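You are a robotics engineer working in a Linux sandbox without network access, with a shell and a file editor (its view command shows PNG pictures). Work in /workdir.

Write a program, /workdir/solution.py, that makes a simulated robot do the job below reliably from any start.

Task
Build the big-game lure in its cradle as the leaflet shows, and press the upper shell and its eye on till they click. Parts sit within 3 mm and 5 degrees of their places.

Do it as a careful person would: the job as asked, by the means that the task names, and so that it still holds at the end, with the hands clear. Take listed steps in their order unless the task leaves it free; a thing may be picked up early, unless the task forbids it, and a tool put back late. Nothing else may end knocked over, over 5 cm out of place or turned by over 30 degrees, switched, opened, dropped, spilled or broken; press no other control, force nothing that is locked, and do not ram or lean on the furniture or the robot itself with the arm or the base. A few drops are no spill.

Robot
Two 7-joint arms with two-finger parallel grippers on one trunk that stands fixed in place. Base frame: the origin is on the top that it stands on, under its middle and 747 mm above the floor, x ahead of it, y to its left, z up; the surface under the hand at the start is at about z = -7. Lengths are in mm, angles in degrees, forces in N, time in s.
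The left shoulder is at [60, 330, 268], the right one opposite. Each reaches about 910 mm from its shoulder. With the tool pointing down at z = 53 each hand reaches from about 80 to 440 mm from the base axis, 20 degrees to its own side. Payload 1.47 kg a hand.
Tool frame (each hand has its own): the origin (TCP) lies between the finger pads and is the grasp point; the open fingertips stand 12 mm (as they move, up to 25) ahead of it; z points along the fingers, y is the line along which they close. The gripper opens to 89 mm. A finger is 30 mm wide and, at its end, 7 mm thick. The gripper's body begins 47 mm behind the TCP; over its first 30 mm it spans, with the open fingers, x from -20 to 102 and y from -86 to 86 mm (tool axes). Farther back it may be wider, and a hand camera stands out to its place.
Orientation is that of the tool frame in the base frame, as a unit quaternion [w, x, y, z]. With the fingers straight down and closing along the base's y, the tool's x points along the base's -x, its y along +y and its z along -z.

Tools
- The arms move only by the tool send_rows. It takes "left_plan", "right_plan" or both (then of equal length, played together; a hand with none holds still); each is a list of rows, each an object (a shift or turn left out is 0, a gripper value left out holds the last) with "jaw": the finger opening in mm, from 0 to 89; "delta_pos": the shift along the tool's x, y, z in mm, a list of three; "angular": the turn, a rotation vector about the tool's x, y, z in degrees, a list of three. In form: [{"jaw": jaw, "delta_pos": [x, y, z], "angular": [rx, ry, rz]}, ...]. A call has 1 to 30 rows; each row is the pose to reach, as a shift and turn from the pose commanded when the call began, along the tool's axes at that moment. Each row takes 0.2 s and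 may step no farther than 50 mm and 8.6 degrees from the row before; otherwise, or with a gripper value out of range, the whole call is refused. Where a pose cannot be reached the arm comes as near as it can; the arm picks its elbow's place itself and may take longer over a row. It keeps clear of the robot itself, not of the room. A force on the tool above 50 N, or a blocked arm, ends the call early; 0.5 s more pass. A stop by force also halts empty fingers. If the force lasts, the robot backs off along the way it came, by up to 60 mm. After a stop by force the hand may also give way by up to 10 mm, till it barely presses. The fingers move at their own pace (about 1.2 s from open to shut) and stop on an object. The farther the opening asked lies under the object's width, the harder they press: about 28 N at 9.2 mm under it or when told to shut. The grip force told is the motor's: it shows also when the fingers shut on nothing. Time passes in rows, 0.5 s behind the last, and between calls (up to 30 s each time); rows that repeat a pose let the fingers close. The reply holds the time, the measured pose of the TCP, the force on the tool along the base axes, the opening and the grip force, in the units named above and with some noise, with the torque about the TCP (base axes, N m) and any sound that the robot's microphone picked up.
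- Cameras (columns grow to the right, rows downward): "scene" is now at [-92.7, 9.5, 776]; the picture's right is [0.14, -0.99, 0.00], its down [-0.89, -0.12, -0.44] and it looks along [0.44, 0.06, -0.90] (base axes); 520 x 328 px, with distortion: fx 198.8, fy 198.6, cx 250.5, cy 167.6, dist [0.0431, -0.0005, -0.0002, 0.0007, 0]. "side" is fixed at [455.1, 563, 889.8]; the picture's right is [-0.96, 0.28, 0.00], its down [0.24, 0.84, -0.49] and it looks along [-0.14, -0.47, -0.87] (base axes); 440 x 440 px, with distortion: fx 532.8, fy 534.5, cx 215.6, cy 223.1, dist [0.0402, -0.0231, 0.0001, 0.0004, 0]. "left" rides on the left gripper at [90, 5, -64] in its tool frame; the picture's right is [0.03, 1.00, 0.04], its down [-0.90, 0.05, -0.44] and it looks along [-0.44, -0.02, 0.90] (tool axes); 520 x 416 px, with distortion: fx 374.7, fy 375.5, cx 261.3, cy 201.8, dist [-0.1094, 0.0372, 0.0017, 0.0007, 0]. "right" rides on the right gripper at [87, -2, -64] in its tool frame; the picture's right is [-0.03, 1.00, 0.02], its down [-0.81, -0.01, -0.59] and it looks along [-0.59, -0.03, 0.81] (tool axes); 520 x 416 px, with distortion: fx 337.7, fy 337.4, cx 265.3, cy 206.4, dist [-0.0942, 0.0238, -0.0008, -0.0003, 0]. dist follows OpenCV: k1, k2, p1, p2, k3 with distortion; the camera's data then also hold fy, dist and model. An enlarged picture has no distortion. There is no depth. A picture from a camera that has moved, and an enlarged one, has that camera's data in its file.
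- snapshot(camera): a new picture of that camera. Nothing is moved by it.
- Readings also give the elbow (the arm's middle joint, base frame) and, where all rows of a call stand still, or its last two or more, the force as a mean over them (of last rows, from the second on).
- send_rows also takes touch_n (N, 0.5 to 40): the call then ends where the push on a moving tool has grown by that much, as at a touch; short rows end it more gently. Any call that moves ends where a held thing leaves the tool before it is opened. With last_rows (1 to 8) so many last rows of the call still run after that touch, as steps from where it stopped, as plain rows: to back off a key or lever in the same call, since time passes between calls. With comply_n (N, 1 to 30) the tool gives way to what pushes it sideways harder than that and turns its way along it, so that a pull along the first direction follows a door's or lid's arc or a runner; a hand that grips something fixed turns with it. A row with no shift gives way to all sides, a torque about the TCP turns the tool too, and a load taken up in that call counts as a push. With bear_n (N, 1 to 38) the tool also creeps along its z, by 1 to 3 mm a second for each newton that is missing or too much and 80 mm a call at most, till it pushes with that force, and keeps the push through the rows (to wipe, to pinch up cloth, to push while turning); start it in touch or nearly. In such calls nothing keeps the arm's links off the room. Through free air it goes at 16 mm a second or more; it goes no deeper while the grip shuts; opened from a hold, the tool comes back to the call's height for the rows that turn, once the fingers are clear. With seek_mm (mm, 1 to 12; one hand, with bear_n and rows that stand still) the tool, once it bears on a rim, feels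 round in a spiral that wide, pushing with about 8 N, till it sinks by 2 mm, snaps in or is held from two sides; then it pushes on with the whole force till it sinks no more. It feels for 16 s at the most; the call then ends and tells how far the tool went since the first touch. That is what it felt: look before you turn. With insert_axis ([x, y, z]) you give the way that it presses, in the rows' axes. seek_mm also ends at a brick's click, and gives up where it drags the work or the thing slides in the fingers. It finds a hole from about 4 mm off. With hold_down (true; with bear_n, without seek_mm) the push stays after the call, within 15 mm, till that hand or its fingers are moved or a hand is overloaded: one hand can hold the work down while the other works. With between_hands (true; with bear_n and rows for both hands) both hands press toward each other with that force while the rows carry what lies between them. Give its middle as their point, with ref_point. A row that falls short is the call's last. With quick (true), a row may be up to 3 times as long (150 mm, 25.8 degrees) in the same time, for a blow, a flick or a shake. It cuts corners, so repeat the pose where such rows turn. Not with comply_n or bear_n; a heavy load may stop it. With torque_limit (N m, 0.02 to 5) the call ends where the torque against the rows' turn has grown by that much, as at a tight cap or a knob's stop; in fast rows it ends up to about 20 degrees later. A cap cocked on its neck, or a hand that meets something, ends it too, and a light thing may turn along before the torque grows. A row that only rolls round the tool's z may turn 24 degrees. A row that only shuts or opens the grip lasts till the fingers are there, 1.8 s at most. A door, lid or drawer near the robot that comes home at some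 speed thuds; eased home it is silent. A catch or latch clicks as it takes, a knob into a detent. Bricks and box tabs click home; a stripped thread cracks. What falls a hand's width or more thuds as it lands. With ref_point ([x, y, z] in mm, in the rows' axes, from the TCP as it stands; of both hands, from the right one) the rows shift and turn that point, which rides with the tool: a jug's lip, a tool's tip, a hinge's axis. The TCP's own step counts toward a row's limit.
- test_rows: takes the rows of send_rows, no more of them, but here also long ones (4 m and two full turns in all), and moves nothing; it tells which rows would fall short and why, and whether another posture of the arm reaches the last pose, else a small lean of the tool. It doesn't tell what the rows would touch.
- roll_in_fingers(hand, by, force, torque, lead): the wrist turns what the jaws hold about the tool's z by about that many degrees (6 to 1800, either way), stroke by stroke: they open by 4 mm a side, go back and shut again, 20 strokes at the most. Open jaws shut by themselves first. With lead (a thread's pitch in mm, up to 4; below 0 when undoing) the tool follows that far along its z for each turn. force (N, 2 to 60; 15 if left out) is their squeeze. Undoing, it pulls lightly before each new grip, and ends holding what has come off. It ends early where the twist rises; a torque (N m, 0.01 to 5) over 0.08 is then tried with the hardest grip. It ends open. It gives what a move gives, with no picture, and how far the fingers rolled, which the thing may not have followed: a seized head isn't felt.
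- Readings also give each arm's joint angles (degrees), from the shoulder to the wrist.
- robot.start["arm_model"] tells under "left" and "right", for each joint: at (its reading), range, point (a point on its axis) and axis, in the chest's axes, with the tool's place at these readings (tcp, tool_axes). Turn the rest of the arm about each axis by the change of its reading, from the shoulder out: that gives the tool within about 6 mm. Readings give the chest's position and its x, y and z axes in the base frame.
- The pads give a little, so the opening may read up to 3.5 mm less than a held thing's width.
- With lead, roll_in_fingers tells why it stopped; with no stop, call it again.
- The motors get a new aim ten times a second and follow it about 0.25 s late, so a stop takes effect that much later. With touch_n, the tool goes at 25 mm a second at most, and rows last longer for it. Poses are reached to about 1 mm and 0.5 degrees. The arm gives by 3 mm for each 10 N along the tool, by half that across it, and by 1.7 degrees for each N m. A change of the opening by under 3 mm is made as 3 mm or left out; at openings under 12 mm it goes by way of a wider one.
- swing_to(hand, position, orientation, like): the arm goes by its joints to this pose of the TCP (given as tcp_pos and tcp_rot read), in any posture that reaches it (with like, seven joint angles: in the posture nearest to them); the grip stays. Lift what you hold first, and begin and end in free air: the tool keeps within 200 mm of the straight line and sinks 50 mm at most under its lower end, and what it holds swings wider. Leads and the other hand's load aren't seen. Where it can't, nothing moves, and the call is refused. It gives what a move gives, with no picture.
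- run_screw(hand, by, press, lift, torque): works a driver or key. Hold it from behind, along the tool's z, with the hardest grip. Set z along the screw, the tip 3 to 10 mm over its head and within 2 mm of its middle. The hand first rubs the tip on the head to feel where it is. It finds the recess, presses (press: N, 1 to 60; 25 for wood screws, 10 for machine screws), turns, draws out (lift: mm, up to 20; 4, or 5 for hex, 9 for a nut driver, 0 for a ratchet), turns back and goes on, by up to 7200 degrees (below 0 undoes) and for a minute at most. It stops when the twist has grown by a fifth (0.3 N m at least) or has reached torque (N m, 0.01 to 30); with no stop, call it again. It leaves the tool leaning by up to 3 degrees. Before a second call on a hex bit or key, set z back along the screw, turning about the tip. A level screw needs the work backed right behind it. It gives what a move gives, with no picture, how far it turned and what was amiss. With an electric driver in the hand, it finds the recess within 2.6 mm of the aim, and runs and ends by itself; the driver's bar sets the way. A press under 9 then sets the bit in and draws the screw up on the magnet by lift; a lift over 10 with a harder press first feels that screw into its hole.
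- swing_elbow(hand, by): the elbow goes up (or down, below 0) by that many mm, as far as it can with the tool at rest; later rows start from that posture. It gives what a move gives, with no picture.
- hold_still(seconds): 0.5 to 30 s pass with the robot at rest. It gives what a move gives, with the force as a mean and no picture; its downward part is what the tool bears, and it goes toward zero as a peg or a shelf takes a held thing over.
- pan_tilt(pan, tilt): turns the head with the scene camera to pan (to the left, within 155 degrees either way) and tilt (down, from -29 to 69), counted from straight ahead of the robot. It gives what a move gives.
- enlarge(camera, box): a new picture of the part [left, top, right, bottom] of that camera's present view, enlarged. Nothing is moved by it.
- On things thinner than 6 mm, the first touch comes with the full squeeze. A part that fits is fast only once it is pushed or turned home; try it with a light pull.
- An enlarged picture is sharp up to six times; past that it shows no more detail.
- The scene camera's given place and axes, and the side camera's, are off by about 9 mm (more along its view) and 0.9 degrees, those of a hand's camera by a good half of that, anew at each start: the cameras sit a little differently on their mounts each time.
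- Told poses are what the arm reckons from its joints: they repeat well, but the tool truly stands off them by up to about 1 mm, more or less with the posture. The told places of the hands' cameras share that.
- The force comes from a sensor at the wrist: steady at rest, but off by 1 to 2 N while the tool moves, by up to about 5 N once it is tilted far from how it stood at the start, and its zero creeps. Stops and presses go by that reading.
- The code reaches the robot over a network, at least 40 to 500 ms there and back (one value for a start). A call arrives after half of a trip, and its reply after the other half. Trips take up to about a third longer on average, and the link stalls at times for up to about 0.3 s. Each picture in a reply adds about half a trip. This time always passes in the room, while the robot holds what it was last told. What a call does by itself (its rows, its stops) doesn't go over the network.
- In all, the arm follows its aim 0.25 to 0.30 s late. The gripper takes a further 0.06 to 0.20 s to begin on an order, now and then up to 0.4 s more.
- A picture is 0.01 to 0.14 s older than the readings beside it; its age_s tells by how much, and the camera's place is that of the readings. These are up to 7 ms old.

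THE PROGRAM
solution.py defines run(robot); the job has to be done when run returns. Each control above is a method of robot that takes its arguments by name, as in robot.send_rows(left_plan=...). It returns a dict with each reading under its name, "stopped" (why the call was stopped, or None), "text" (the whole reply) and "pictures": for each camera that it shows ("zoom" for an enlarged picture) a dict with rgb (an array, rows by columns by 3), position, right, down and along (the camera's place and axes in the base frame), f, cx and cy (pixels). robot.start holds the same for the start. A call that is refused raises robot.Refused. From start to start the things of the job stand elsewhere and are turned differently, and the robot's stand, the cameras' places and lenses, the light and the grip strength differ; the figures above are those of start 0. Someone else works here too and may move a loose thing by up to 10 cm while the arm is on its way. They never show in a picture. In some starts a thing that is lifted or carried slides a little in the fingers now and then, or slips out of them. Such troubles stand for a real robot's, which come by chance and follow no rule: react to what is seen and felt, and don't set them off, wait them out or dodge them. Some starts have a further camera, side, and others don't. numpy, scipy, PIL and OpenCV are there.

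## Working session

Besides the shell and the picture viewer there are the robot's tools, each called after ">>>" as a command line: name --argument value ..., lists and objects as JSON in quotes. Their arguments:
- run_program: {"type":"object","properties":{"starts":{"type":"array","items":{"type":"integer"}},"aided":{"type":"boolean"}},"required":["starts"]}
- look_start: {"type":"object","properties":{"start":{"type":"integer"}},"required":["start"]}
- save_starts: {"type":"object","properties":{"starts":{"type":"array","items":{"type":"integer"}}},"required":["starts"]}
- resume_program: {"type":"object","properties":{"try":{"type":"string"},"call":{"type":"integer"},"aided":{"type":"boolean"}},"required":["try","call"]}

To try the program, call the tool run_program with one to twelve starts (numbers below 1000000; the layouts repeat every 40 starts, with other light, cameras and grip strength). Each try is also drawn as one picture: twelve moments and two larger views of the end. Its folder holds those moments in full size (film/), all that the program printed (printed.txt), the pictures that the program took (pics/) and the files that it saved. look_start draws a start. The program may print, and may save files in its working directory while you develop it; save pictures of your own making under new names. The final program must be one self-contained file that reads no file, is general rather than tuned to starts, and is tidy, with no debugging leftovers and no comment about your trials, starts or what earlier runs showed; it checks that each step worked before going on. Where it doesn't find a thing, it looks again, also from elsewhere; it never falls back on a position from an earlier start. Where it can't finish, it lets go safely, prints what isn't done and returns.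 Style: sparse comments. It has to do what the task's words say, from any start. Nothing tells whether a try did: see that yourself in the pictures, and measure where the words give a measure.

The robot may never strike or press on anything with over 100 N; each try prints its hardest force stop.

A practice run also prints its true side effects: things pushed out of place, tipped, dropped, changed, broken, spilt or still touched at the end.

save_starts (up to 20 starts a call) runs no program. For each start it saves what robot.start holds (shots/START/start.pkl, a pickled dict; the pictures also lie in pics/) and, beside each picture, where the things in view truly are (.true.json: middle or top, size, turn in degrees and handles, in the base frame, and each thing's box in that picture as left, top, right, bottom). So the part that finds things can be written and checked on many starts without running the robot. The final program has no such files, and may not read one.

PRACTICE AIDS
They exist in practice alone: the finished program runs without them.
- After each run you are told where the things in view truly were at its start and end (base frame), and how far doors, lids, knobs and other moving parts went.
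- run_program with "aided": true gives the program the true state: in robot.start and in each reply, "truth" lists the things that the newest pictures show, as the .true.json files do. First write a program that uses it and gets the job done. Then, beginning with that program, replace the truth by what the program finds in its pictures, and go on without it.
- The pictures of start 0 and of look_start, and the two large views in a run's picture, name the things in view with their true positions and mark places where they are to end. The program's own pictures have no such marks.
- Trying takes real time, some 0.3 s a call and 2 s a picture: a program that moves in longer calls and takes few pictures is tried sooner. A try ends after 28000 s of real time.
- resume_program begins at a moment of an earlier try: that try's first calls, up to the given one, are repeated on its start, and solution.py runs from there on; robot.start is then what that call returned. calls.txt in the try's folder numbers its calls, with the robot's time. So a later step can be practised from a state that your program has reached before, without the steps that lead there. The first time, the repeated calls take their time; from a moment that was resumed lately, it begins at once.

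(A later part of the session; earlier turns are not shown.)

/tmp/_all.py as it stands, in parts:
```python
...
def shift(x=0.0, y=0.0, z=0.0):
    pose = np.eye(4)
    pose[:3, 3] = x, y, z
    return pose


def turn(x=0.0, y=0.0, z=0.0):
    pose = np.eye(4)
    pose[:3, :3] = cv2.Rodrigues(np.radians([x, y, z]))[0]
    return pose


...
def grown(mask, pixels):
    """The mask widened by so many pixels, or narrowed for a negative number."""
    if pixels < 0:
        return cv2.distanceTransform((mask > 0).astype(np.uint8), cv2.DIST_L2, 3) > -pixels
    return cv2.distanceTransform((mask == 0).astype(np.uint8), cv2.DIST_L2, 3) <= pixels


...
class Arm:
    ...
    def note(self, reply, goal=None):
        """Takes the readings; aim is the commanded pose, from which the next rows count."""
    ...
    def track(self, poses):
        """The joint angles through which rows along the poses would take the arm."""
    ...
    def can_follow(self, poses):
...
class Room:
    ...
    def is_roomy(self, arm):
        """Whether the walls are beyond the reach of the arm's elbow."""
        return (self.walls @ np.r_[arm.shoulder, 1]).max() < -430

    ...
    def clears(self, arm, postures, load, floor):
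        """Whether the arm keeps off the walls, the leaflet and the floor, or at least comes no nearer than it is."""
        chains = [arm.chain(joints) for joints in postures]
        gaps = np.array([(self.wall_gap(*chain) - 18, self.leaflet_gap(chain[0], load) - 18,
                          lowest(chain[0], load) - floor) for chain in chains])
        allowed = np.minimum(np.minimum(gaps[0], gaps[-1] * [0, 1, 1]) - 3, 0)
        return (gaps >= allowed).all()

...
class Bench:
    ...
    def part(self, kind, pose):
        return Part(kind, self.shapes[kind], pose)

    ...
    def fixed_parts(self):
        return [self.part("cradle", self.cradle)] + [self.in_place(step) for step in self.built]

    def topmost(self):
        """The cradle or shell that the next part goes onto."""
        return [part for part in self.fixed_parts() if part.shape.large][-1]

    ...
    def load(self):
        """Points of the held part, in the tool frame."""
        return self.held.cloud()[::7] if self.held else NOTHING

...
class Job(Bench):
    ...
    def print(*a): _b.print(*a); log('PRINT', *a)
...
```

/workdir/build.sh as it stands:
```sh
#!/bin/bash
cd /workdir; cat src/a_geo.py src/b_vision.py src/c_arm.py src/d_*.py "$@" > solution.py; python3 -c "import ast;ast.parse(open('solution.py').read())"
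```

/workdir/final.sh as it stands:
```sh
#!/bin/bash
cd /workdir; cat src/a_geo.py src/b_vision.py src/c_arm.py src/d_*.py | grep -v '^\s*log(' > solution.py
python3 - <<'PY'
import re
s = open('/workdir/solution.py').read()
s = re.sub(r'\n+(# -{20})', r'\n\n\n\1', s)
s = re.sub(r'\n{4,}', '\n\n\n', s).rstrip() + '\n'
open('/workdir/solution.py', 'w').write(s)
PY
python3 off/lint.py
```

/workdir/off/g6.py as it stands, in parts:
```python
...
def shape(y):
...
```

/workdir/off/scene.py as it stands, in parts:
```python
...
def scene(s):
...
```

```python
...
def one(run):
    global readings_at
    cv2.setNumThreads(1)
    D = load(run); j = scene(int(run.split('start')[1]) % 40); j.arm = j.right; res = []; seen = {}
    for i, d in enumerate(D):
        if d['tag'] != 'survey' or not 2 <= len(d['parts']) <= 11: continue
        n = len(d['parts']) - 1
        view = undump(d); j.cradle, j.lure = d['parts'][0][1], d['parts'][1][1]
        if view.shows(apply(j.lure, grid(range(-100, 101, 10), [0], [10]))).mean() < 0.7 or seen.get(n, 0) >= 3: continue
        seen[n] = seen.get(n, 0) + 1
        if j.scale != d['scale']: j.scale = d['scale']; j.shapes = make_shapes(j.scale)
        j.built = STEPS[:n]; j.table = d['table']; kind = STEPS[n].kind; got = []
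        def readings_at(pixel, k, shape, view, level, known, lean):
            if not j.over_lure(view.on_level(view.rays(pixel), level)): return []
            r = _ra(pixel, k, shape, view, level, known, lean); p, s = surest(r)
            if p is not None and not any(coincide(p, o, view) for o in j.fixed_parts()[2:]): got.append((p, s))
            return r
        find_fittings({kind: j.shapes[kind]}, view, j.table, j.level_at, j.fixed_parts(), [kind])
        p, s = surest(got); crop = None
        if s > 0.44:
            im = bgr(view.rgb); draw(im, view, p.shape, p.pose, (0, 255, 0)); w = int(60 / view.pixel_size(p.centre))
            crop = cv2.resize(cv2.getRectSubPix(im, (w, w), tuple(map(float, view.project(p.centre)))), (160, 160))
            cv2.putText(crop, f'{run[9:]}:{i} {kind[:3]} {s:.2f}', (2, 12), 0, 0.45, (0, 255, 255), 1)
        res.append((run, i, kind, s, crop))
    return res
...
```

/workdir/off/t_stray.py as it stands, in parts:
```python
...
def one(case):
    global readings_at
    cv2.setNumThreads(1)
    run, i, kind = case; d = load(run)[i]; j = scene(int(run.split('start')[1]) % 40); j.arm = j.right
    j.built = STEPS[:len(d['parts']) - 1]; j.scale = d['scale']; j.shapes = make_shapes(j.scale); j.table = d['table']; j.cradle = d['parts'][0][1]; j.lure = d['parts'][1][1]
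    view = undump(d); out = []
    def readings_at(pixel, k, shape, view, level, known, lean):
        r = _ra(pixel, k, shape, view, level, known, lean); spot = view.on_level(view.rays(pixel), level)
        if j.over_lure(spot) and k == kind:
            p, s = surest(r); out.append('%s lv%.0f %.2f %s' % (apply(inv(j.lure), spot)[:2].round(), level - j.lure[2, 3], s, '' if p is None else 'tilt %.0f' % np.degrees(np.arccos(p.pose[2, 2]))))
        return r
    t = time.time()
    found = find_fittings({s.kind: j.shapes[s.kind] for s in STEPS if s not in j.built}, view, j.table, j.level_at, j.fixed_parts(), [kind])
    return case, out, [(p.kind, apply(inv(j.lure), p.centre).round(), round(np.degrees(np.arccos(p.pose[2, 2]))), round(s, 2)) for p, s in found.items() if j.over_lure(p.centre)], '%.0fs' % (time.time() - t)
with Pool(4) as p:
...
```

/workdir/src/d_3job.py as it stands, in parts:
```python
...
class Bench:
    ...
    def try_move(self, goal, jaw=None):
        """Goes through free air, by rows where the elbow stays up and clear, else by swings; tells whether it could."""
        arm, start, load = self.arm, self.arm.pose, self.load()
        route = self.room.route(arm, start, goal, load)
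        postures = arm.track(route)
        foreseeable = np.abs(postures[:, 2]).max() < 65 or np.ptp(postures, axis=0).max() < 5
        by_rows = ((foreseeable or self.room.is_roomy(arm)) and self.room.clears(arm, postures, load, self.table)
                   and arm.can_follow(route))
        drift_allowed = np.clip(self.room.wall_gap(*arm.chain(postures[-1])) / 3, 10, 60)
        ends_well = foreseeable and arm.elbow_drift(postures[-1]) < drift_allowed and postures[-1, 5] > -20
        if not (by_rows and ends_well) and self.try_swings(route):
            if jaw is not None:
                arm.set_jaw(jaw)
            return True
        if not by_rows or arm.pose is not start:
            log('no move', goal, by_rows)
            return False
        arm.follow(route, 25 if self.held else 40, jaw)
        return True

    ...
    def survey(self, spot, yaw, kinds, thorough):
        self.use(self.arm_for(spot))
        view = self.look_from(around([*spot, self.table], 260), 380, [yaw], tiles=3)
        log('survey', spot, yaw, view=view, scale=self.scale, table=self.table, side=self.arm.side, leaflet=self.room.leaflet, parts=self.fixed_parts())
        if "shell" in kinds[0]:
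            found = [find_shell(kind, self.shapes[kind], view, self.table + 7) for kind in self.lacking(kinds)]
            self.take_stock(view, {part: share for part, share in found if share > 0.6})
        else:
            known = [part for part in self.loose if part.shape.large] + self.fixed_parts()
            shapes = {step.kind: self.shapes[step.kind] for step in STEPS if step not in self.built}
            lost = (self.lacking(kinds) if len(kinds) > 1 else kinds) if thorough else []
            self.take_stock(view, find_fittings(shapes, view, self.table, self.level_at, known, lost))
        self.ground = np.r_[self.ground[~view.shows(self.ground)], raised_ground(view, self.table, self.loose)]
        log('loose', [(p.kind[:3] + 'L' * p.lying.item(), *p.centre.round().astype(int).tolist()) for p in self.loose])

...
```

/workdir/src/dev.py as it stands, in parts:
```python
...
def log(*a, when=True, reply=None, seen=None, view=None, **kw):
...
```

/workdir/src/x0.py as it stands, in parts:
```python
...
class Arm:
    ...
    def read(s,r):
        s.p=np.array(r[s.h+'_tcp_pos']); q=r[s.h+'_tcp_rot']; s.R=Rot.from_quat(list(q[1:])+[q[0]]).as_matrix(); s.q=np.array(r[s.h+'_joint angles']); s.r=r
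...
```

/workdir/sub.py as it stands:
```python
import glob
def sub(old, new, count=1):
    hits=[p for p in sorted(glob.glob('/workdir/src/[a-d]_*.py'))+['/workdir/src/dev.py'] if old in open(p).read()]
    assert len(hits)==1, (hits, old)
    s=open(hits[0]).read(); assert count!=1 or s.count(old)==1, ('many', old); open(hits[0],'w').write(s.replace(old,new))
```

View /workdir/v/eye.png

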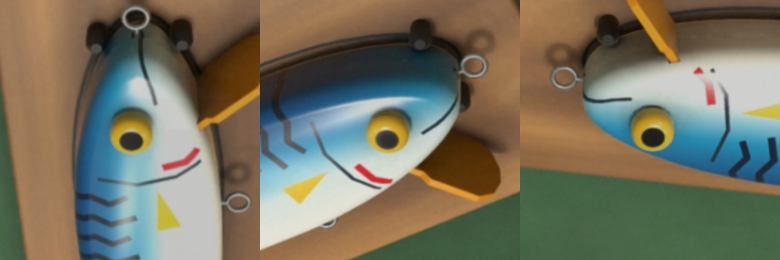

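```bash
cd /workdir && cat > off/t_flip.py <<'EOF'
import pickle, glob, numpy as np
n = 0
for f in sorted(glob.glob('runs/02[2-9]*/calls.pkl') + glob.glob('runs/03*/calls.pkl')):
    _, _, C = pickle.load(open(f, 'rb')); n += 1
    fails = [float(l.split()[0]) for l in open(f.replace('calls.pkl', 'log.txt')) if 'PRINT' in l and 'finds no' in l]
    for side in ('left', 'right'):
        ep = None
        for c in C:
            if c['name'] == 'test_rows' or 'after' not in c: continue
            j = c['after'][side + '_joint angles'][5]; t = c['after']['t']
            if j < -20: ep = ep or [t, j, c['name']]; ep[1] = min(ep[1], j)
            elif ep: print(f[5:-10], side, '%.0f..%.0f' % (ep[0], t), 'j6 %.0f' % ep[1], 'in by', ep[2], 'out by', c['name'], 'NO WAY' * any(ep[0] <= x <= t for x in fails)); ep = None
        if ep: print(f[5:-10], side, ep, 'till end')
    if fails: print('   ', f[5:-10], 'finds no way at', fails)
print(n)
EOF
python3 off/t_flip.py; sed -i "s/^CASES = .*/CASES = [('035_start356', i, 'eye') for i in (118, 119, 121)]/" off/t_stray.py && python3 off/t_stray.py
```

```text
022_start123 right [1931.8, -94.8, 'send_rows'] till end
    022_start123 finds no way at [1935.0]
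    023_start202 finds no way at [1842.0]
023_start215 left 1557..1577 j6 -96 in by send_rows out by swing_to 
023_start229 right 800..833 j6 -90 in by send_rows out by swing_to 
033_start253 right 2004..2020 j6 -53 in by send_rows out by swing_to 
    033_start253 finds no way at [1899.0, 1952.0]
    033_start281 finds no way at [903.0]
033_start288 right 950..1007 j6 -95 in by send_rows out by swing_to 
    034_start337 finds no way at [1631.0, 1677.0, 1724.0, 1771.0]
    035_start330 finds no way at [705.0]
035_start356 right 780..1411 j6 -95 in by send_rows out by swing_to NO WAY
    035_start356 finds no way at [791.0]
74
('035_start356', 118, 'eye')
    ['[36. -5.] lv17 0.00 ']
    []
    5s
('035_start356', 119, 'eye')
    []
    []
    4s
('035_start356', 121, 'eye')
    ['[37. -7.] lv17 0.00 ']
    []
    3s
```

```bash
cd /workdir && cat > off/t_flip2.py <<'EOF'
exec(open('/workdir/off/scene.py').read())
j = scene(0); tot = 0
for f in sorted(glob.glob('runs/02[2-9]*/calls.pkl') + glob.glob('runs/03*/calls.pkl')):
    _, chest, C = pickle.load(open(f, 'rb'))
    for k, c in enumerate(C[:-1]):
        if c['name'] != 'test_rows' or 'after' not in c or 'fall short' in c['after']['text']: continue
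        side = 'left' if 'left_plan' in c['args'] else 'right'; arm = getattr(j, side)
        m = k + 1
        while m < len(C) and 'refused' in C[m]: m += 1
        if m >= len(C) or C[m]['name'] != 'send_rows' or side + '_plan' not in C[m]['args']: continue
        e = m
        while len(C[e]['args'].get(side + '_plan', [])) == 23 and C[e + 1]['name'] == 'send_rows': e += 1
        j0, j1 = c['before'][side + '_joint angles'][5], C[e]['after'][side + '_joint angles'][5]
        if j0 < -20 or (m == k + 1 and j1 > -20): continue
        arm.note({**c['before'], 'stopped': None}); tot += 1
        route = [arm.pose @ shift(*r['delta_pos']) @ turn(*r['angular']) for r in c['args'][side + '_plan']]
        p = arm.track(route)
        if j1 < -20 or p[-1, 5] < -20: print(f[5:-10], '%.0f' % c['before']['t'], 'from %.0f predicted %.0f (min %.0f) real %.0f' % (j0, p[-1, 5], p[:, 5].min(), j1), 'refused swings', m - k - 1)
print(tot)
EOF
python3 off/t_flip2.py; PYTHONPATH=. python3 - <<'EOF'
from sub import sub
sub('''def difference(rgb, other):''', '''def yellow(rgb):
    r, g, b = np.moveaxis(rgb + 3, -1, 0)
    return (b < 0.6 * g) & (0.4 * r < g) & (g < 1.4 * r)


def difference(rgb, other):''')
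sub('''    yellow = b < 0.6 * g and 0.4 * r < g < 1.4 * r
    allowed = {"weight": yellow or min(r, g) > 215, "eye": yellow, "lip": b < 0.62 * g and 0.35 * r < g < 0.8 * r,
               "rattle": g < 0.68 * r and g - b < 0.3 * r, "hanger": g < 125 and 0.7 * r < g < 1.5 * r and b > 0.42 * g}
''', '''    allowed = {"weight": yellow(colour) or min(r, g) > 215, "eye": yellow(colour),
               "lip": b < 0.62 * g and 0.35 * r < g < 0.8 * r, "rattle": g < 0.68 * r and g - b < 0.3 * r,
               "hanger": g < 125 and 0.7 * r < g < 1.5 * r and b > 0.42 * g}
''')
sub('''    return contrast * ~grown(flat.max(2) < 2, 8)''', '''    contrast = np.maximum(contrast, cv2.GaussianBlur(0.4 * (grown(shells, -3) & yellow(flat)), (0, 0), 3))
    return contrast * ~grown(flat.max(2) < 2, 8)''')
EOF
python3 off/t_stray.py; sed -i 's/<= 11: continue/<= 12: continue/' off/t_ghost.py; sed -i "s/^ims = \[r\[4\].*/print([(r[0][9:], r[1], round(r[3], 2)) for r in R_ if r[2] == 'eye' and r[3] > 0], sum(r[2] == 'eye' for r in R_))\nims = [r[4] for r in sorted(R_, key=lambda r: -r[3]) if r[4] is not None and 0.5 < r[3] and (r[3] < 0.62 or r[2] == 'eye')][:40]/" off/t_ghost.py; timeout 450 python3 off/t_ghost.py
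```

```text
022_start123 1926 from 39 predicted -110 (min -110) real -95 refused swings 1
023_start215 1550 from 33 predicted 110 (min -19) real -95 refused swings 1
023_start229 790 from 71 predicted 61 (min 0) real -40 refused swings 0
024_start1021 664 from 45 predicted -111 (min -111) real 92 refused swings 1
033_start253 1997 from 35 predicted 53 (min -53) real -52 refused swings 0
033_start288 945 from -16 predicted -66 (min -66) real -95 refused swings 1
035_start356 770 from 28 predicted -110 (min -110) real -95 refused swings 1
40
('035_start356', 118, 'eye')
    ['[80.  3.] lv17 0.93 tilt 1', '[36. -5.] lv17 0.00 ']
    [('eye', array([79.,  4., 22.]), 1, np.float64(0.93))]
    5s
('035_start356', 119, 'eye')
    []
    []
    3s
('035_start356', 121, 'eye')
    ['[36. -7.] lv17 0.00 ']
    []
    4s
167 views; [84  3  2  9 35 34]
[('356', 118, np.float64(0.93)), ('330', 141, np.float64(0.8)), ('323', 133, np.float64(0.51)), ('337', 173, np.float64(0.95)), ('253', 145, np.float64(0.69))] 14
```

View /workdir/v/ghost.png

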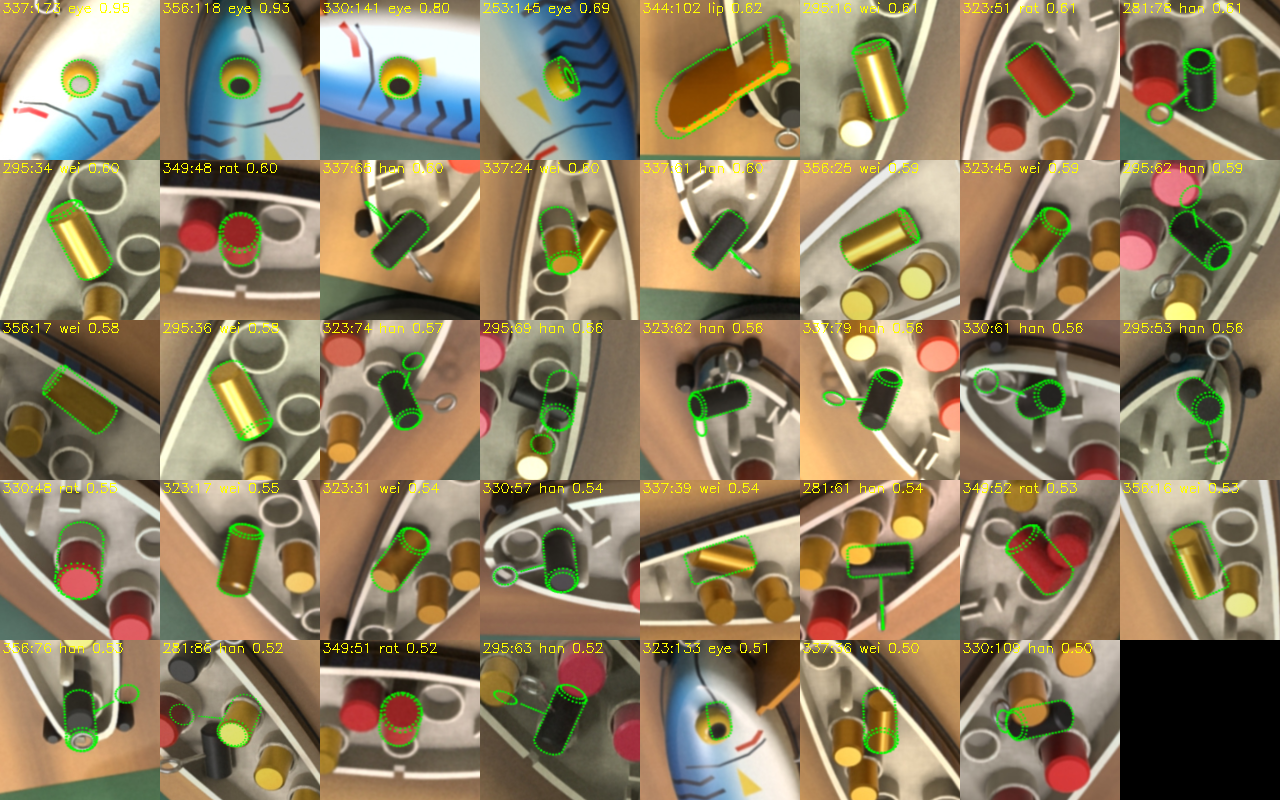

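```bash
cd /workdir && PYTHONPATH=. python3 - <<'EOF'
from sub import sub
sub('''            known = [part for part in self.loose if part.shape.large] + self.fixed_parts()
''', '''            closed = self.topmost().kind == "upper shell"
            known = [part for part in self.loose if part.shape.large]
            known += [part for part in self.fixed_parts() if part.shape.large or not closed]
''')
sub('''        by_rows = ((foreseeable or self.room.is_roomy(arm)) and self.room.clears(arm, postures, load, self.table)
                   and arm.can_follow(route))
''', '''        wrist_flips = postures[:, 5].min() < -18 < arm.joints[5]
        by_rows = ((foreseeable or self.room.is_roomy(arm)) and not wrist_flips
                   and self.room.clears(arm, postures, load, self.table) and arm.can_follow(route))
''')
EOF
sed -i 's/j.level_at, j.fixed_parts(), \[kind\])/j.level_at, [p for p in j.fixed_parts() if p.shape.large], [kind])/' off/t_stray.py; sed -i 's/ if j.over_lure(p.centre)\], /], /' off/t_stray.py; python3 off/t_stray.py
sed -i 's/if j0 < -20 or (m == k + 1 and j1 > -20): continue/if j0 < -18: continue/; s/if j1 < -20 or p\[-1, 5\] < -20:/if j1 > -20 and p[:, 5].min() < -18:/' off/t_flip2.py; timeout 500 python3 off/t_flip2.py | tail -14
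```

```text
('035_start356', 118, 'eye')
    ['[36. -8.] lv17 0.00 ', '[80.  3.] lv17 0.93 tilt 1']
    [('eye', array([79.,  4., 22.]), 1, np.float64(0.93))]
    10s
('035_start356', 119, 'eye')
    ['[ 18. -27.] lv-15 0.00 ', '[80.  4.] lv17 0.93 tilt 1']
    [('eye', array([80.,  3., 22.]), 1, np.float64(0.93))]
    11s
('035_start356', 121, 'eye')
    ['[36. -7.] lv17 0.00 ']
    []
    6s
023_start215 1468 from 28 predicted -41 (min -41) real 48 refused swings 0
024_start1021 664 from 45 predicted -111 (min -111) real 92 refused swings 1
8390
```

```bash
cd /workdir && ./final.sh && cp -r src bak/src_036 && cp solution.py bak/solution_final_036.py && md5sum solution.py && grep -n -E "log\(|open\(|truth|pickle|DROP" solution.py; grep -n "#" solution.py | cut -c1-140; head -16 solution.py
```

```text
2217 lines; longest 120 ; over 120: []
unused globals {'run'}
Solid unused []; Shape unused []; View unused []; Part unused []; Trouble unused []; Arm unused []; Room unused []; Bench unused []; Cornered unused []; Lost unused []; Job unused []; 
unused attrs set()
[(2167, 'print(f"Trying again: {trouble}.")'), (2207, 'print(f"Giving up: {trouble}.")'), (2212, 'print(f"Not done: {\', \'.join(undone)}." if undone else "The lure is built.")')]
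5811f980486ddc2272f3ee72b298ca8a  solution.py
623:    r, g, b = np.moveaxis(np.log((rgb.clip(0) + 10) / (other.clip(0) + 10)), -1, 0)
791:    slope = np.hypot(*np.gradient(np.log(flat.clip(0).sum(2) + 30)))
1038:            rise = np.clip(np.log((paper[2:] + 10) / (paper[:-2] + 10)), 0, 0.6)
16:# ---------------------------------------------------------------- poses
80:# ---------------------------------------------------------------- shapes, at nominal size
89:# x, half width and wall thickness along the lure's outline
93:# height and inset of a shell's wall
95:# radius, length, chamfer
98:# kind, x, y and yaw of the sockets, in the leaflet's order
329:# ---------------------------------------------------------------- pictures
557:# ---------------------------------------------------------------- finding parts
816:# ---------------------------------------------------------------- arms
823:# from joint to joint, with the arm stretched upward; the axes are z and y in turn
890:    # kinematics
948:    # calls
1002:    # the camera
1019:# ---------------------------------------------------------------- the room
1126:# ---------------------------------------------------------------- grips
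1128:# for a part that goes to a free spot first, release and rest are its poses there as it is let go and afterwards
1177:    # a foot is a frame in the part: now the ground is depth along its x, afterwards it is the plane z = 0
1179:    # the fingers' slant from the foot's z, their height above the ground now and afterwards, the tilt at release
1266:# ---------------------------------------------------------------- the job
1269:# entry: how far above its place a part first meets what guides it
1279:# how large the cradle may look while its size and the camera's true place are unknown
1281:# shifts in x and y and turns by which a part is rubbed over the mouth of its guide
1286:# shifts along and across the lip, and heights over its top
1321:    # what stands where
1360:    # moving
1449:    # looking
1656:    # planning
1763:    # taking
1865:            # the fingertips feel for the ground, and leave room for how they advance as they shut
1881:    # putting
1899:            # seen edge on from the blade's end, the lip shows only its sideways place
2055:    # checking
2127:            # the arm gives by about a millimetre before the lure slides
2132:    # the whole
"""Builds the big-game lure in its cradle. Lengths in mm, angles in degrees, poses as 4x4 matrices."""
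from collections import namedtuple
from contextlib import suppress
from itertools import cycle, islice, product

import cv2
import numpy as np
from scipy.interpolate import CubicSpline
from scipy.spatial import ConvexHull, KDTree
from scipy.spatial.transform import Rotation

UP = np.array([0.0, 0.0, 1.0])
NOTHING = np.zeros((0, 3))


# ---------------------------------------------------------------- poses
```

>>> run_program --starts '[4013,4017,4029,4025,4028,4031,4002,4035]'

```text
start 4013: the program ran to its end; ended at 826 s after 547 calls; force stops 0; side effects: none; picture: runs/036_start4013/film.png
truly, at the start (base frame, mm): lure cradle middle [258.0, -2.0, 14.0], turned -178.0 degrees; lower lure shell middle [254.0, 235.0, 19.0], turned 105.0 degrees; brass weight middle [318.0, -181.0, 19.0], turned 144.0 degrees; brass weight middle [239.0, -180.0, 10.0], turned -28.0 degrees; brass weight middle [294.0, -193.0, 19.0], turned -41.0 degrees; lure rattle middle [402.0, -146.0, 19.0], turned 37.0 degrees; lure rattle middle [371.0, -140.0, 19.0], turned 165.0 degrees; hook hanger middle [422.0, -313.0, 9.0], turned 113.0 degrees; hook hanger middle [322.0, -220.0, 18.0], turned 77.0 degrees; hook hanger middle [325.0, -305.0, 18.0], turned 20.0 degrees; diving lip middle [381.0, -267.0, 23.0], turned -82.0 degrees; upper lure shell middle [331.0, 247.0, 17.0], turned -62.0 degrees; lure eye middle [289.0, -319.0, 17.0], turned -86.0 degrees; orange t-shirt middle [435.0, -511.0, 28.0], its own corners (two of the hem, then the upper outer ends) [[449.0, -588.0, -2.0], [431.0, -518.0, -2.0], [527.0, -450.0, -2.0], [365.0, -574.0, -2.0]], the middle of its top edge [447.0, -425.0, 2.0], 21% lying open; lure leaflet middle [568.0, 24.0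, 129.0], turned -74.0 degrees; lure fittings board middle [337.0, -233.0, 6.0], turned -86.0 degrees
truly, at the end (base frame, mm): lure cradle middle [258.0, -2.0, 14.0], turned -178.0 degrees; lower lure shell middle [258.0, -10.0, 31.0], turned -179.0 degrees; brass weight middle [311.0, -1.0, 35.0], turned 153.0 degrees; brass weight middle [260.0, 4.0, 35.0], turned -75.0 degrees; brass weight middle [286.0, 2.0, 35.0], turned -73.0 degrees; lure rattle middle [244.0, -23.0, 35.0], turned 86.0 degrees; lure rattle middle [212.0, -21.0, 35.0], turned 157.0 degrees; hook hanger middle [366.0, -8.0, 34.0], turned 1.0 degrees; hook hanger middle [228.0, 16.0, 34.0], turned 89.0 degrees; hook hanger middle [151.0, -12.0, 34.0], turned -179.0 degrees; diving lip middle [174.0, 16.0, 36.0], turned 129.0 degrees; upper lure shell middle [258.0, -10.0, 47.0], turned -179.0 degrees; lure eye middle [174.0, -14.0, 58.0], turned -124.0 degrees; folded orange t-shirt middle [159.0, -531.0, 28.0], turned -82.0 degrees; orange t-shirt middle [435.0, -511.0, 28.0], its own corners (two of the hem, then the upper outer ends) [[449.0, -588.0, -2.0], [431.0, -518.0, -2.0], [527.0, -450.0, -2.0], [365.0, -574.0, -2.0]], the middle of its top edge [447.0, -425.0, 2.0], 21% lying open; folded orange t-shirt middle [169.0, -526.0, 7.0], turned -85.0 degrees
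The lure is built.

start 4017: the program ran to its end; ended at 1007 s after 645 calls; force stops 0; side effects: none; picture: runs/036_start4017/film.png
truly, at the start (base frame, mm): lure cradle middle [195.0, 38.0, 12.0], turned 180.0 degrees; lower lure shell middle [208.0, 401.0, 18.0], turned 73.0 degrees; brass weight middle [179.0, -226.0, 3.0], turned -55.0 degrees; brass weight middle [331.0, -253.0, 19.0], turned 70.0 degrees; brass weight middle [288.0, -205.0, 19.0], turned -42.0 degrees; lure rattle middle [343.0, -171.0, 19.0], turned 173.0 degrees; lure rattle middle [221.0, -178.0, 19.0], turned -79.0 degrees; hook hanger middle [286.0, -331.0, 17.0], turned 71.0 degrees; hook hanger middle [313.0, -142.0, 8.0], turned -180.0 degrees; hook hanger middle [197.0, -309.0, 8.0], turned 167.0 degrees; diving lip middle [335.0, -296.0, 22.0], turned -80.0 degrees; upper lure shell middle [272.0, 373.0, 16.0], turned -123.0 degrees; lure eye middle [245.0, -345.0, 18.0], turned -81.0 degrees; lure leaflet middle [543.0, 76.0, 130.0], turned -82.0 degrees; orange t-shirt middle [376.0, -516.0, 29.0], its own corners (two of the hem, then the upper outer ends) [[387.0, -594.0, -1.0], [372.0, -524.0, -1.0], [470.0, -459.0, -2.0], [304.0, -577.0, -2.0]], the middle of its top edge [391.0, -431.0, 2.0], 21% lying open; lure fittings board middle [286.0, -260.0, 7.0], turned -81.0 degrees
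truly, at the end (base frame, mm): lure cradle middle [195.0, 38.0, 12.0], turned 180.0 degrees; lower lure shell middle [195.0, 30.0, 28.0], turned 180.0 degrees; brass weight middle [197.0, 42.0, 31.0], turned -137.0 degrees; brass weight middle [241.0, 37.0, 31.0], turned 37.0 degrees; brass weight middle [219.0, 40.0, 31.0], turned -75.0 degrees; lure rattle middle [182.0, 19.0, 31.0], turned -145.0 degrees; lure rattle middle [154.0, 20.0, 31.0], turned 121.0 degrees; hook hanger middle [169.0, 52.0, 30.0], turned 90.0 degrees; hook hanger middle [100.0, 30.0, 30.0], turned 180.0 degrees; hook hanger middle [290.0, 30.0, 30.0], turned -1.0 degrees; diving lip middle [120.0, 54.0, 32.0], turned 128.0 degrees; upper lure shell middle [195.0, 30.0, 42.0], turned 180.0 degrees; lure eye middle [120.0, 27.0, 51.0], turned 96.0 degrees; orange t-shirt middle [376.0, -516.0, 29.0], its own corners (two of the hem, then the upper outer ends) [[387.0, -594.0, -1.0], [372.0, -524.0, -1.0], [470.0, -459.0, -2.0], [304.0, -577.0, -2.0]], the middle of its top edge [391.0, -431.0, 2.0], 21% lying open; lure body board middle [240.0, 388.0, 2.0], turned -97.0 degrees; folded orange t-shirt middle [100.0, -527.0, 28.0], turned -84.0 degrees
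Trying again: the fingers missed the weight.
The lure is built.

start 4029: the program ran to its end; ended at 800 s after 536 calls; force stops 0; side effects: none; picture: runs/036_start4029/film.png
truly, at the start (base frame, mm): lure cradle middle [330.0, 30.0, 13.0], turned -89.0 degrees; lower lure shell middle [222.0, 339.0, 19.0], turned 97.0 degrees; brass weight middle [365.0, -334.0, 19.0], turned 20.0 degrees; brass weight middle [431.0, -247.0, 19.0], turned 81.0 degrees; brass weight middle [412.0, -352.0, 11.0], turned -114.0 degrees; lure rattle middle [379.0, -161.0, 22.0], turned -164.0 degrees; lure rattle middle [421.0, -155.0, 11.0], turned 96.0 degrees; hook hanger middle [339.0, -157.0, 18.0], turned -131.0 degrees; hook hanger middle [305.0, -220.0, 18.0], turned 29.0 degrees; hook hanger middle [253.0, -238.0, 18.0], turned 175.0 degrees; diving lip middle [399.0, -292.0, 22.0], turned -77.0 degrees; upper lure shell middle [308.0, 329.0, 17.0], turned 112.0 degrees; lure eye middle [305.0, -335.0, 18.0], turned 95.0 degrees; orange t-shirt middle [435.0, -523.0, 30.0], its own corners (two of the hem, then the upper outer ends) [[447.0, -601.0, 0.0], [432.0, -530.0, 0.0], [529.0, -465.0, 0.0], [364.0, -584.0, 0.0]], the middle of its top edge [450.0, -438.0, 4.0], 21% lying open; lure leaflet middle [564.0, 123.0, 131.0], turned -81.0 degrees; lure fittings board middle [345.0, -242.0, 8.0], turned -78.0 degrees
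truly, at the end (base frame, mm): lure cradle middle [330.0, 30.0, 13.0], turned -89.0 degrees; lower lure shell middle [338.0, 31.0, 29.0], turned -88.0 degrees; brass weight middle [330.0, 77.0, 32.0], turned 68.0 degrees; brass weight middle [328.0, 55.0, 32.0], turned 148.0 degrees; brass weight middle [326.0, 32.0, 32.0], turned -32.0 degrees; lure rattle middle [350.0, 18.0, 32.0], turned 152.0 degrees; lure rattle middle [349.0, -9.0, 32.0], turned 153.0 degrees; hook hanger middle [316.0, 4.0, 31.0], turned -178.0 degrees; hook hanger middle [341.0, -63.0, 31.0], turned -88.0 degrees; hook hanger middle [335.0, 125.0, 31.0], turned 93.0 degrees; diving lip middle [317.0, -44.0, 33.0], turned -139.0 degrees; upper lure shell middle [338.0, 31.0, 43.0], turned -88.0 degrees; lure eye middle [343.0, -43.0, 52.0], turned 135.0 degrees; folded orange t-shirt middle [159.0, -535.0, 30.0], turned -84.0 degrees; lure body board middle [288.0, 332.0, 3.0], turned -80.0 degrees; folded orange t-shirt middle [169.0, -530.0, 9.0], turned -86.0 degrees
The lure is built.

start 4025: the program ran to its end; ended at 1124 s after 942 calls; force stops 0; side effects: none; picture: runs/036_start4025/film.png
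truly, at the start (base frame, mm): lure cradle middle [254.0, -244.0, 8.0], turned -97.0 degrees; lower lure shell middle [336.0, 63.0, 13.0], turned -84.0 degrees; brass weight middle [322.0, -500.0, -2.0], turned 76.0 degrees; brass weight middle [270.0, -423.0, 5.0], turned -110.0 degrees; brass weight middle [210.0, -476.0, 13.0], turned -82.0 degrees; lure rattle middle [308.0, -444.0, 13.0], turned 71.0 degrees; lure rattle middle [224.0, -452.0, 16.0], turned 108.0 degrees; hook hanger middle [207.0, -622.0, 12.0], turned -43.0 degrees; hook hanger middle [229.0, -509.0, 12.0], turned 119.0 degrees; hook hanger middle [133.0, -535.0, 12.0], turned 84.0 degrees; diving lip middle [279.0, -581.0, 17.0], turned -110.0 degrees; upper lure shell middle [243.0, 96.0, 10.0], turned -101.0 degrees; lure eye middle [142.0, -601.0, 11.0], turned -100.0 degrees; folded orange t-shirt middle [-23.0, -767.0, 22.0], turned -96.0 degrees; lure leaflet middle [509.0, -326.0, 123.0], turned -97.0 degrees; folded orange t-shirt middle [-13.0, -764.0, 1.0], turned -98.0 degrees
truly, at the end (base frame, mm): lure cradle middle [254.0, -244.0, 8.0], turned -97.0 degrees; lower lure shell middle [263.0, -244.0, 26.0], turned -97.0 degrees; brass weight middle [251.0, -241.0, 29.0], turned -116.0 degrees; brass weight middle [262.0, -190.0, 29.0], turned -53.0 degrees; brass weight middle [256.0, -215.0, 29.0], turned 103.0 degrees; lure rattle middle [275.0, -261.0, 29.0], turned 78.0 degrees; lure rattle middle [269.0, -292.0, 29.0], turned -104.0 degrees; hook hanger middle [276.0, -136.0, 28.0], turned 85.0 degrees; hook hanger middle [234.0, -271.0, 28.0], turned 171.0 degrees; hook hanger middle [251.0, -352.0, 28.0], turned -97.0 degrees; diving lip middle [226.0, -327.0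, 30.0], turned -147.0 degrees; upper lure shell middle [263.0, -244.0, 42.0], turned -97.0 degrees; lure eye middle [257.0, -330.0, 53.0], turned 24.0 degrees; lure fittings board middle [212.0, -530.0, 0.0], turned -100.0 degrees; lure body board middle [282.0, 82.0, -5.0], turned -101.0 degrees; orange t-shirt middle [249.0, -812.0, 23.0], its own corners (two of the hem, then the upper outer ends) [[244.0, -891.0, -8.0], [244.0, -818.0, -8.0], [353.0, -774.0, -8.0], [166.0, -857.0, -8.0]], the middle of its top edge [281.0, -731.0, -4.0], 21% lying open
Trying again: the left arm finds no way.
Trying again: the left arm finds no way.
Trying again: the left arm finds no way.
The lure is built.

start 4028: the program ran to its end; ended at 767 s after 571 calls; force stops 0; side effects: none; picture: runs/036_start4028/film.png
truly, at the start (base frame, mm): lure cradle middle [281.0, -13.0, 9.0], turned -153.0 degrees; lower lure shell middle [206.0, 325.0, 15.0], turned 87.0 degrees; brass weight middle [263.0, -141.0, 6.0], turned 30.0 degrees; brass weight middle [335.0, -229.0, 14.0], turned -134.0 degrees; brass weight middle [335.0, -182.0, 14.0], turned 160.0 degrees; lure rattle middle [373.0, -167.0, 14.0], turned 79.0 degrees; lure rattle middle [299.0, -135.0, 6.0], turned -73.0 degrees; hook hanger middle [340.0, -286.0, 13.0], turned 130.0 degrees; hook hanger middle [372.0, -120.0, 5.0], turned 60.0 degrees; hook hanger middle [335.0, -352.0, 5.0], turned -127.0 degrees; diving lip middle [378.0, -286.0, 18.0], turned -83.0 degrees; upper lure shell middle [330.0, 323.0, 13.0], turned 39.0 degrees; lure eye middle [275.0, -324.0, 12.0], turned -83.0 degrees; lure leaflet middle [583.0, 67.0, 125.0], turned -86.0 degrees; orange t-shirt middle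 [430.0, -512.0, 24.0], its own corners (two of the hem, then the upper outer ends) [[445.0, -590.0, -6.0], [426.0, -520.0, -6.0], [521.0, -451.0, -7.0], [361.0, -577.0, -7.0]], the middle of its top edge [441.0, -427.0, -3.0], 21% lying open; lure fittings board middle [323.0, -242.0, 2.0], turned -83.0 degrees
truly, at the end (base frame, mm): lure cradle middle [281.0, -13.0, 9.0], turned -153.0 degrees; lower lure shell middle [284.0, -19.0, 27.0], turned -153.0 degrees; brass weight middle [281.0, -7.0, 30.0], turned 6.0 degrees; brass weight middle [304.0, 3.0, 30.0], turned -139.0 degrees; brass weight middle [328.0, 12.0, 30.0], turned 172.0 degrees; lure rattle middle [248.0, -50.0, 30.0], turned 89.0 degrees; lure rattle middle [277.0, -37.0, 30.0], turned -53.0 degrees; hook hanger middle [246.0, -10.0, 29.0], turned 117.0 degrees; hook hanger middle [189.0, -68.0, 29.0], turned -153.0 degrees; hook hanger middle [378.0, 29.0, 29.0], turned 27.0 degrees; diving lip middle [197.0, -33.0, 31.0], turned 156.0 degrees; upper lure shell middle [284.0, -19.0, 42.0], turned -153.0 degrees; lure eye middle [211.0, -61.0, 53.0], turned 171.0 degrees; folded orange t-shirt middle [155.0, -536.0, 24.0], turned -81.0 degrees; lure body board middle [244.0, 321.0, -3.0], turned -78.0 degrees; orange t-shirt middle [430.0, -512.0, 24.0], its own corners (two of the hem, then the upper outer ends) [[445.0, -590.0, -6.0], [426.0, -520.0, -6.0], [521.0, -451.0, -7.0], [361.0, -577.0, -7.0]], the middle of its top edge [441.0, -427.0, -3.0], 21% lying open
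The lure is built.

start 4031: the program ran to its end; ended at 964 s after 761 calls; force stops 0; side effects: none; picture: runs/036_start4031/film.png
truly, at the start (base frame, mm): lure cradle middle [226.0, -94.0, 11.0], turned 157.0 degrees; lower lure shell middle [247.0, 195.0, 16.0], turned 83.0 degrees; brass weight middle [245.0, -376.0, 18.0], turned 64.0 degrees; brass weight middle [177.0, -236.0, 8.0], turned 175.0 degrees; brass weight middle [311.0, -264.0, 18.0], turned -169.0 degrees; lure rattle middle [279.0, -313.0, 18.0], turned -34.0 degrees; lure rattle middle [159.0, -293.0, 18.0], turned -125.0 degrees; hook hanger middle [243.0, -308.0, 17.0], turned 172.0 degrees; hook hanger middle [243.0, -337.0, 17.0], turned 134.0 degrees; hook hanger middle [215.0, -424.0, 17.0], turned 44.0 degrees; diving lip middle [277.0, -410.0, 22.0], turned -97.0 degrees; upper lure shell middle [317.0, 143.0, 15.0], turned 70.0 degrees; lure eye middle [160.0, -423.0, 18.0], turned -97.0 degrees; lure leaflet middle [563.0, 8.0, 129.0], turned -113.0 degrees; folded orange t-shirt middle [-28.0, -576.0, 27.0], turned -100.0 degrees; orange t-shirt middle [240.0, -639.0, 28.0], its own corners (two of the hem, then the upper outer ends) [[230.0, -717.0, -3.0], [235.0, -645.0, -3.0], [346.0, -609.0, -3.0], [155.0, -678.0, -3.0]], the middle of its top edge [278.0, -561.0, 1.0], 21% lying open
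truly, at the end (base frame, mm): lure cradle middle [226.0, -94.0, 11.0], turned 157.0 degrees; lower lure shell middle [224.0, -101.0, 26.0], turned 158.0 degrees; brass weight middle [250.0, -101.0, 30.0], turned -133.0 degrees; brass weight middle [230.0, -91.0, 30.0], turned 149.0 degrees; brass weight middle [269.0, -113.0, 30.0], turned -127.0 degrees; lure rattle middle [207.0, -107.0, 30.0], turned 90.0 degrees; lure rattle middle [182.0, -94.0, 30.0], turned -11.0 degrees; hook hanger middle [136.0, -65.0, 29.0], turned 157.0 degrees; hook hanger middle [208.0, -70.0, 29.0], turned 68.0 degrees; hook hanger middle [311.0, -137.0, 29.0], turned -21.0 degrees; diving lip middle [164.0, -49.0, 30.0], turned 107.0 degrees; upper lure shell middle [224.0, -101.0, 40.0], turned 157.0 degrees; lure eye middle [154.0, -75.0, 50.0], turned 118.0 degrees; lure fittings board middle [226.0, -355.0, 6.0], turned -96.0 degrees; lure body board middle [296.0, 215.0, 0.0], turned -97.0 degrees; orange t-shirt middle [240.0, -639.0, 28.0], its own corners (two of the hem, then the upper outer ends) [[230.0, -717.0, -3.0], [235.0, -645.0, -3.0], [346.0, -609.0, -3.0], [155.0, -678.0, -3.0]], the middle of its top edge [278.0, -561.0, 1.0], 21% lying open
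Trying again: the left arm finds no place to look from.
Trying again: the left arm finds no place to look from.
The lure is built.

start 4002: the program ran to its end; ended at 904 s after 516 calls; force stops 0; side effects: none; picture: runs/036_start4002/film.png
truly, at the start (base frame, mm): lure cradle middle [278.0, 3.0, 12.0], turned -102.0 degrees; lower lure shell middle [241.0, 323.0, 18.0], turned 99.0 degrees; brass weight middle [293.0, -200.0, 19.0], turned 12.0 degrees; brass weight middle [265.0, -197.0, 19.0], turned -142.0 degrees; lure rattle middle [199.0, -228.0, 19.0], turned -66.0 degrees; lure rattle middle [251.0, -384.0, 19.0], turned -149.0 degrees; hook hanger middle [269.0, -302.0, 17.0], turned 66.0 degrees; hook hanger middle [321.0, -376.0, 17.0], turned -94.0 degrees; hook hanger middle [215.0, -371.0, 17.0], turned 23.0 degrees; diving lip middle [300.0, -351.0, 22.0], turned -100.0 degrees; upper lure shell middle [387.0, 385.0, 14.0], turned 109.0 degrees; lure eye middle [186.0, -361.0, 18.0], turned -100.0 degrees; lure leaflet middle [567.0, 61.0, 130.0], turned -101.0 degrees; orange t-shirt middle [287.0, -575.0, 29.0], its own corners (two of the hem, then the upper outer ends) [[285.0, -655.0, -2.0], [282.0, -582.0, -2.0], [389.0, -535.0, -2.0], [205.0, -623.0, -2.0]], the middle of its top edge [316.0, -494.0, 2.0], 21% lying open; lure fittings board middle [255.0, -287.0, 7.0], turned -100.0 degrees; folded orange t-shirt middle [13.0, -539.0, 28.0], turned -94.0 degrees
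truly, at the end (base frame, mm): lure cradle middle [278.0, 3.0, 12.0], turned -102.0 degrees; lower lure shell middle [287.0, 2.0, 28.0], turned -102.0 degrees; brass weight middle [282.0, 29.0, 31.0], turned 47.0 degrees; brass weight middle [290.0, 50.0, 31.0], turned -89.0 degrees; lure rattle middle [288.0, -41.0, 31.0], turned -22.0 degrees; lure rattle middle [296.0, -13.0, 31.0], turned -151.0 degrees; hook hanger middle [259.0, -19.0, 30.0], turned 168.0 degrees; hook hanger middle [267.0, -92.0, 30.0], turned -103.0 degrees; hook hanger middle [306.0, 97.0, 30.0], turned 78.0 degrees; diving lip middle [247.0, -68.0, 32.0], turned -151.0 degrees; upper lure shell middle [287.0, 2.0, 42.0], turned -102.0 degrees; lure eye middle [274.0, -73.0, 52.0], turned -102.0 degrees; orange t-shirt middle [287.0, -575.0, 29.0], its own corners (two of the hem, then the upper outer ends) [[285.0, -655.0, -2.0], [282.0, -582.0, -2.0], [389.0, -535.0, -2.0], [205.0, -623.0, -2.0]], the middle of its top edge [316.0, -494.0, 2.0], 21% lying open; lure body board middle [307.0, 326.0, 2.0], turned -75.0 degrees; lure fittings board middle [255.0, -288.0, 7.0], turned -100.0 degrees; folded orange t-shirt middle [13.0, -539.0, 28.0], turned -94.0 degrees
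The lure is built.

start 4035: the program ran to its end; ended at 979 s after 642 calls; force stops 0; side effects: none; picture: runs/036_start4035/film.png
truly, at the start (base frame, mm): lure cradle middle [258.0, -1.0, 16.0], turned -41.0 degrees; lower lure shell middle [307.0, 252.0, 21.0], turned -77.0 degrees; brass weight middle [330.0, -223.0, 16.0], turned 115.0 degrees; brass weight middle [383.0, -210.0, 22.0], turned 103.0 degrees; brass weight middle [259.0, -341.0, 22.0], turned 143.0 degrees; lure rattle middle [402.0, -297.0, 7.0], turned 84.0 degrees; lure rattle middle [399.0, -266.0, 8.0], turned 78.0 degrees; hook hanger middle [285.0, -167.0, 21.0], turned 86.0 degrees; hook hanger middle [383.0, -237.0, 21.0], turned 30.0 degrees; hook hanger middle [238.0, -258.0, 21.0], turned -147.0 degrees; diving lip middle [330.0, -314.0, 26.0], turned -96.0 degrees; upper lure shell middle [383.0, 275.0, 19.0], turned 86.0 degrees; lure eye middle [235.0, -328.0, 21.0], turned -99.0 degrees; lure leaflet middle [602.0, 72.0, 132.0], turned -93.0 degrees; orange t-shirt middle [333.0, -554.0, 31.0], its own corners (two of the hem, then the upper outer ends) [[330.0, -633.0, 1.0], [328.0, -561.0, 0.0], [436.0, -515.0, 0.0], [251.0, -601.0, 0.0]], the middle of its top edge [364.0, -473.0, 4.0], 21% lying open; lure fittings board middle [299.0, -265.0, 10.0], turned -99.0 degrees
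truly, at the end (base frame, mm): lure cradle middle [258.0, -1.0, 16.0], turned -41.0 degrees; lower lure shell middle [265.0, 6.0, 33.0], turned -41.0 degrees; brass weight middle [255.0, -3.0, 37.0], turned -117.0 degrees; brass weight middle [221.0, 35.0, 37.0], turned -131.0 degrees; brass weight middle [237.0, 16.0, 37.0], turned 55.0 degrees; lure rattle middle [285.0, 6.0, 37.0], turned -58.0 degrees; lure rattle middle [307.0, -17.0, 37.0], turned -153.0 degrees; hook hanger middle [345.0, -65.0, 36.0], turned -41.0 degrees; hook hanger middle [270.0, -33.0, 36.0], turned -131.0 degrees; hook hanger middle [185.0, 76.0, 36.0], turned 139.0 degrees; diving lip middle [311.0, -70.0, 38.0], turned -92.0 degrees; upper lure shell middle [265.0, 6.0, 49.0], turned -41.0 degrees; lure eye middle [330.0, -48.0, 60.0], turned -149.0 degrees; orange t-shirt middle [333.0, -554.0, 31.0], its own corners (two of the hem, then the upper outer ends) [[330.0, -633.0, 1.0], [328.0, -561.0, 0.0], [436.0, -515.0, 0.0], [251.0, -601.0, 0.0]], the middle of its top edge [364.0, -473.0, 4.0], 21% lying open; lure body board middle [359.0, 270.0, 3.0], turned -77.0 degrees; lure fittings board middle [299.0, -265.0, 10.0], turned -99.0 degrees
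The lure is built.
```

```bash
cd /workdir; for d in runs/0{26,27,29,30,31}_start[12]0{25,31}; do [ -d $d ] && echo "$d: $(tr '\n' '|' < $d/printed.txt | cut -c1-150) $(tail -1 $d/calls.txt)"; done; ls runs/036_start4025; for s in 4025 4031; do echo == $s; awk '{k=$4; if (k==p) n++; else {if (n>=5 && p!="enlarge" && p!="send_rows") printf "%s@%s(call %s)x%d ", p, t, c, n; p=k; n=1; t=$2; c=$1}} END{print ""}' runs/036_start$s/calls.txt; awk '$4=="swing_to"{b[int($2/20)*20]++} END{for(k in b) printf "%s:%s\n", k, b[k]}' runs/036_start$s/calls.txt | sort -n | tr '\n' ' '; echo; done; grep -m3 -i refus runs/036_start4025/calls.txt
```

```text
runs/027_start1025: Trying again: the fingers missed the rattle.|The lure is built.| 649 879.0 s swing_to
runs/029_start1031: The lure is built.| 624 816.9 s swing_to
runs/030_start2031: The lure is built.| 667 883.1 s swing_to
runs/031_start2025: The lure is built.| 620 828.8 s swing_to
calls.txt
film
film.png
pics
printed.txt
solution.py
== 4025
test_rows@174.0(call 107)x10 test_rows@234.2(call 159)x7 test_rows@242.2(call 171)x5 test_rows@245.7(call 177)x7 test_rows@249.9(call 185)x7 test_rows@253.4(call 193)x6 test_rows@864.2(call 598)x7 test_rows@869.5(call 606)x7 test_rows@873.2(call 614)x7 test_rows@877.0(call 622)x7 test_rows@881.4(call 630)x6 test_rows@937.2(call 682)x7 test_rows@942.5(call 690)x7 test_rows@954.0(call 707)x7 test_rows@957.2(call 715)x6 
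0:1 20:1 40:5 60:3 160:2 180:3 240:2 260:3 280:2 320:3 340:1 360:1 380:2 520:3 540:1 560:1 620:2 640:2 660:2 680:2 700:1 820:1 840:2 900:5 920:1 940:1 960:2 980:4 1060:3 1100:1 1120:1 
== 4031
test_rows@452.4(call 283)x25 test_rows@464.5(call 312)x20 test_rows@474.8(call 333)x11 test_rows@491.7(call 351)x43 test_rows@514.2(call 402)x11 test_rows@530.9(call 420)x43 
40:4 60:3 80:2 180:1 220:1 320:2 360:1 400:1 440:2 460:1 480:2 500:1 520:2 540:1 600:1 620:1 640:1 700:1 720:2 740:1 760:2 780:2 800:3 820:1 860:1 880:1 900:2 920:2 940:1 960:2 
```

```bash
cd /workdir && PYTHONPATH=. python3 - <<'EOF'
from sub import sub
sub("""            log('no move', goal, by_rows)
""", """            log('no move', goal, by_rows, 'FLIP' * bool(wrist_flips), 'UNFORESEEABLE' * (not foreseeable), arm.joints.round(), postures[-1].round())
""")
EOF
./final.sh > /dev/null; md5sum solution.py; ./build.sh src/dev.py
```

```text
5811f980486ddc2272f3ee72b298ca8a  solution.py
```

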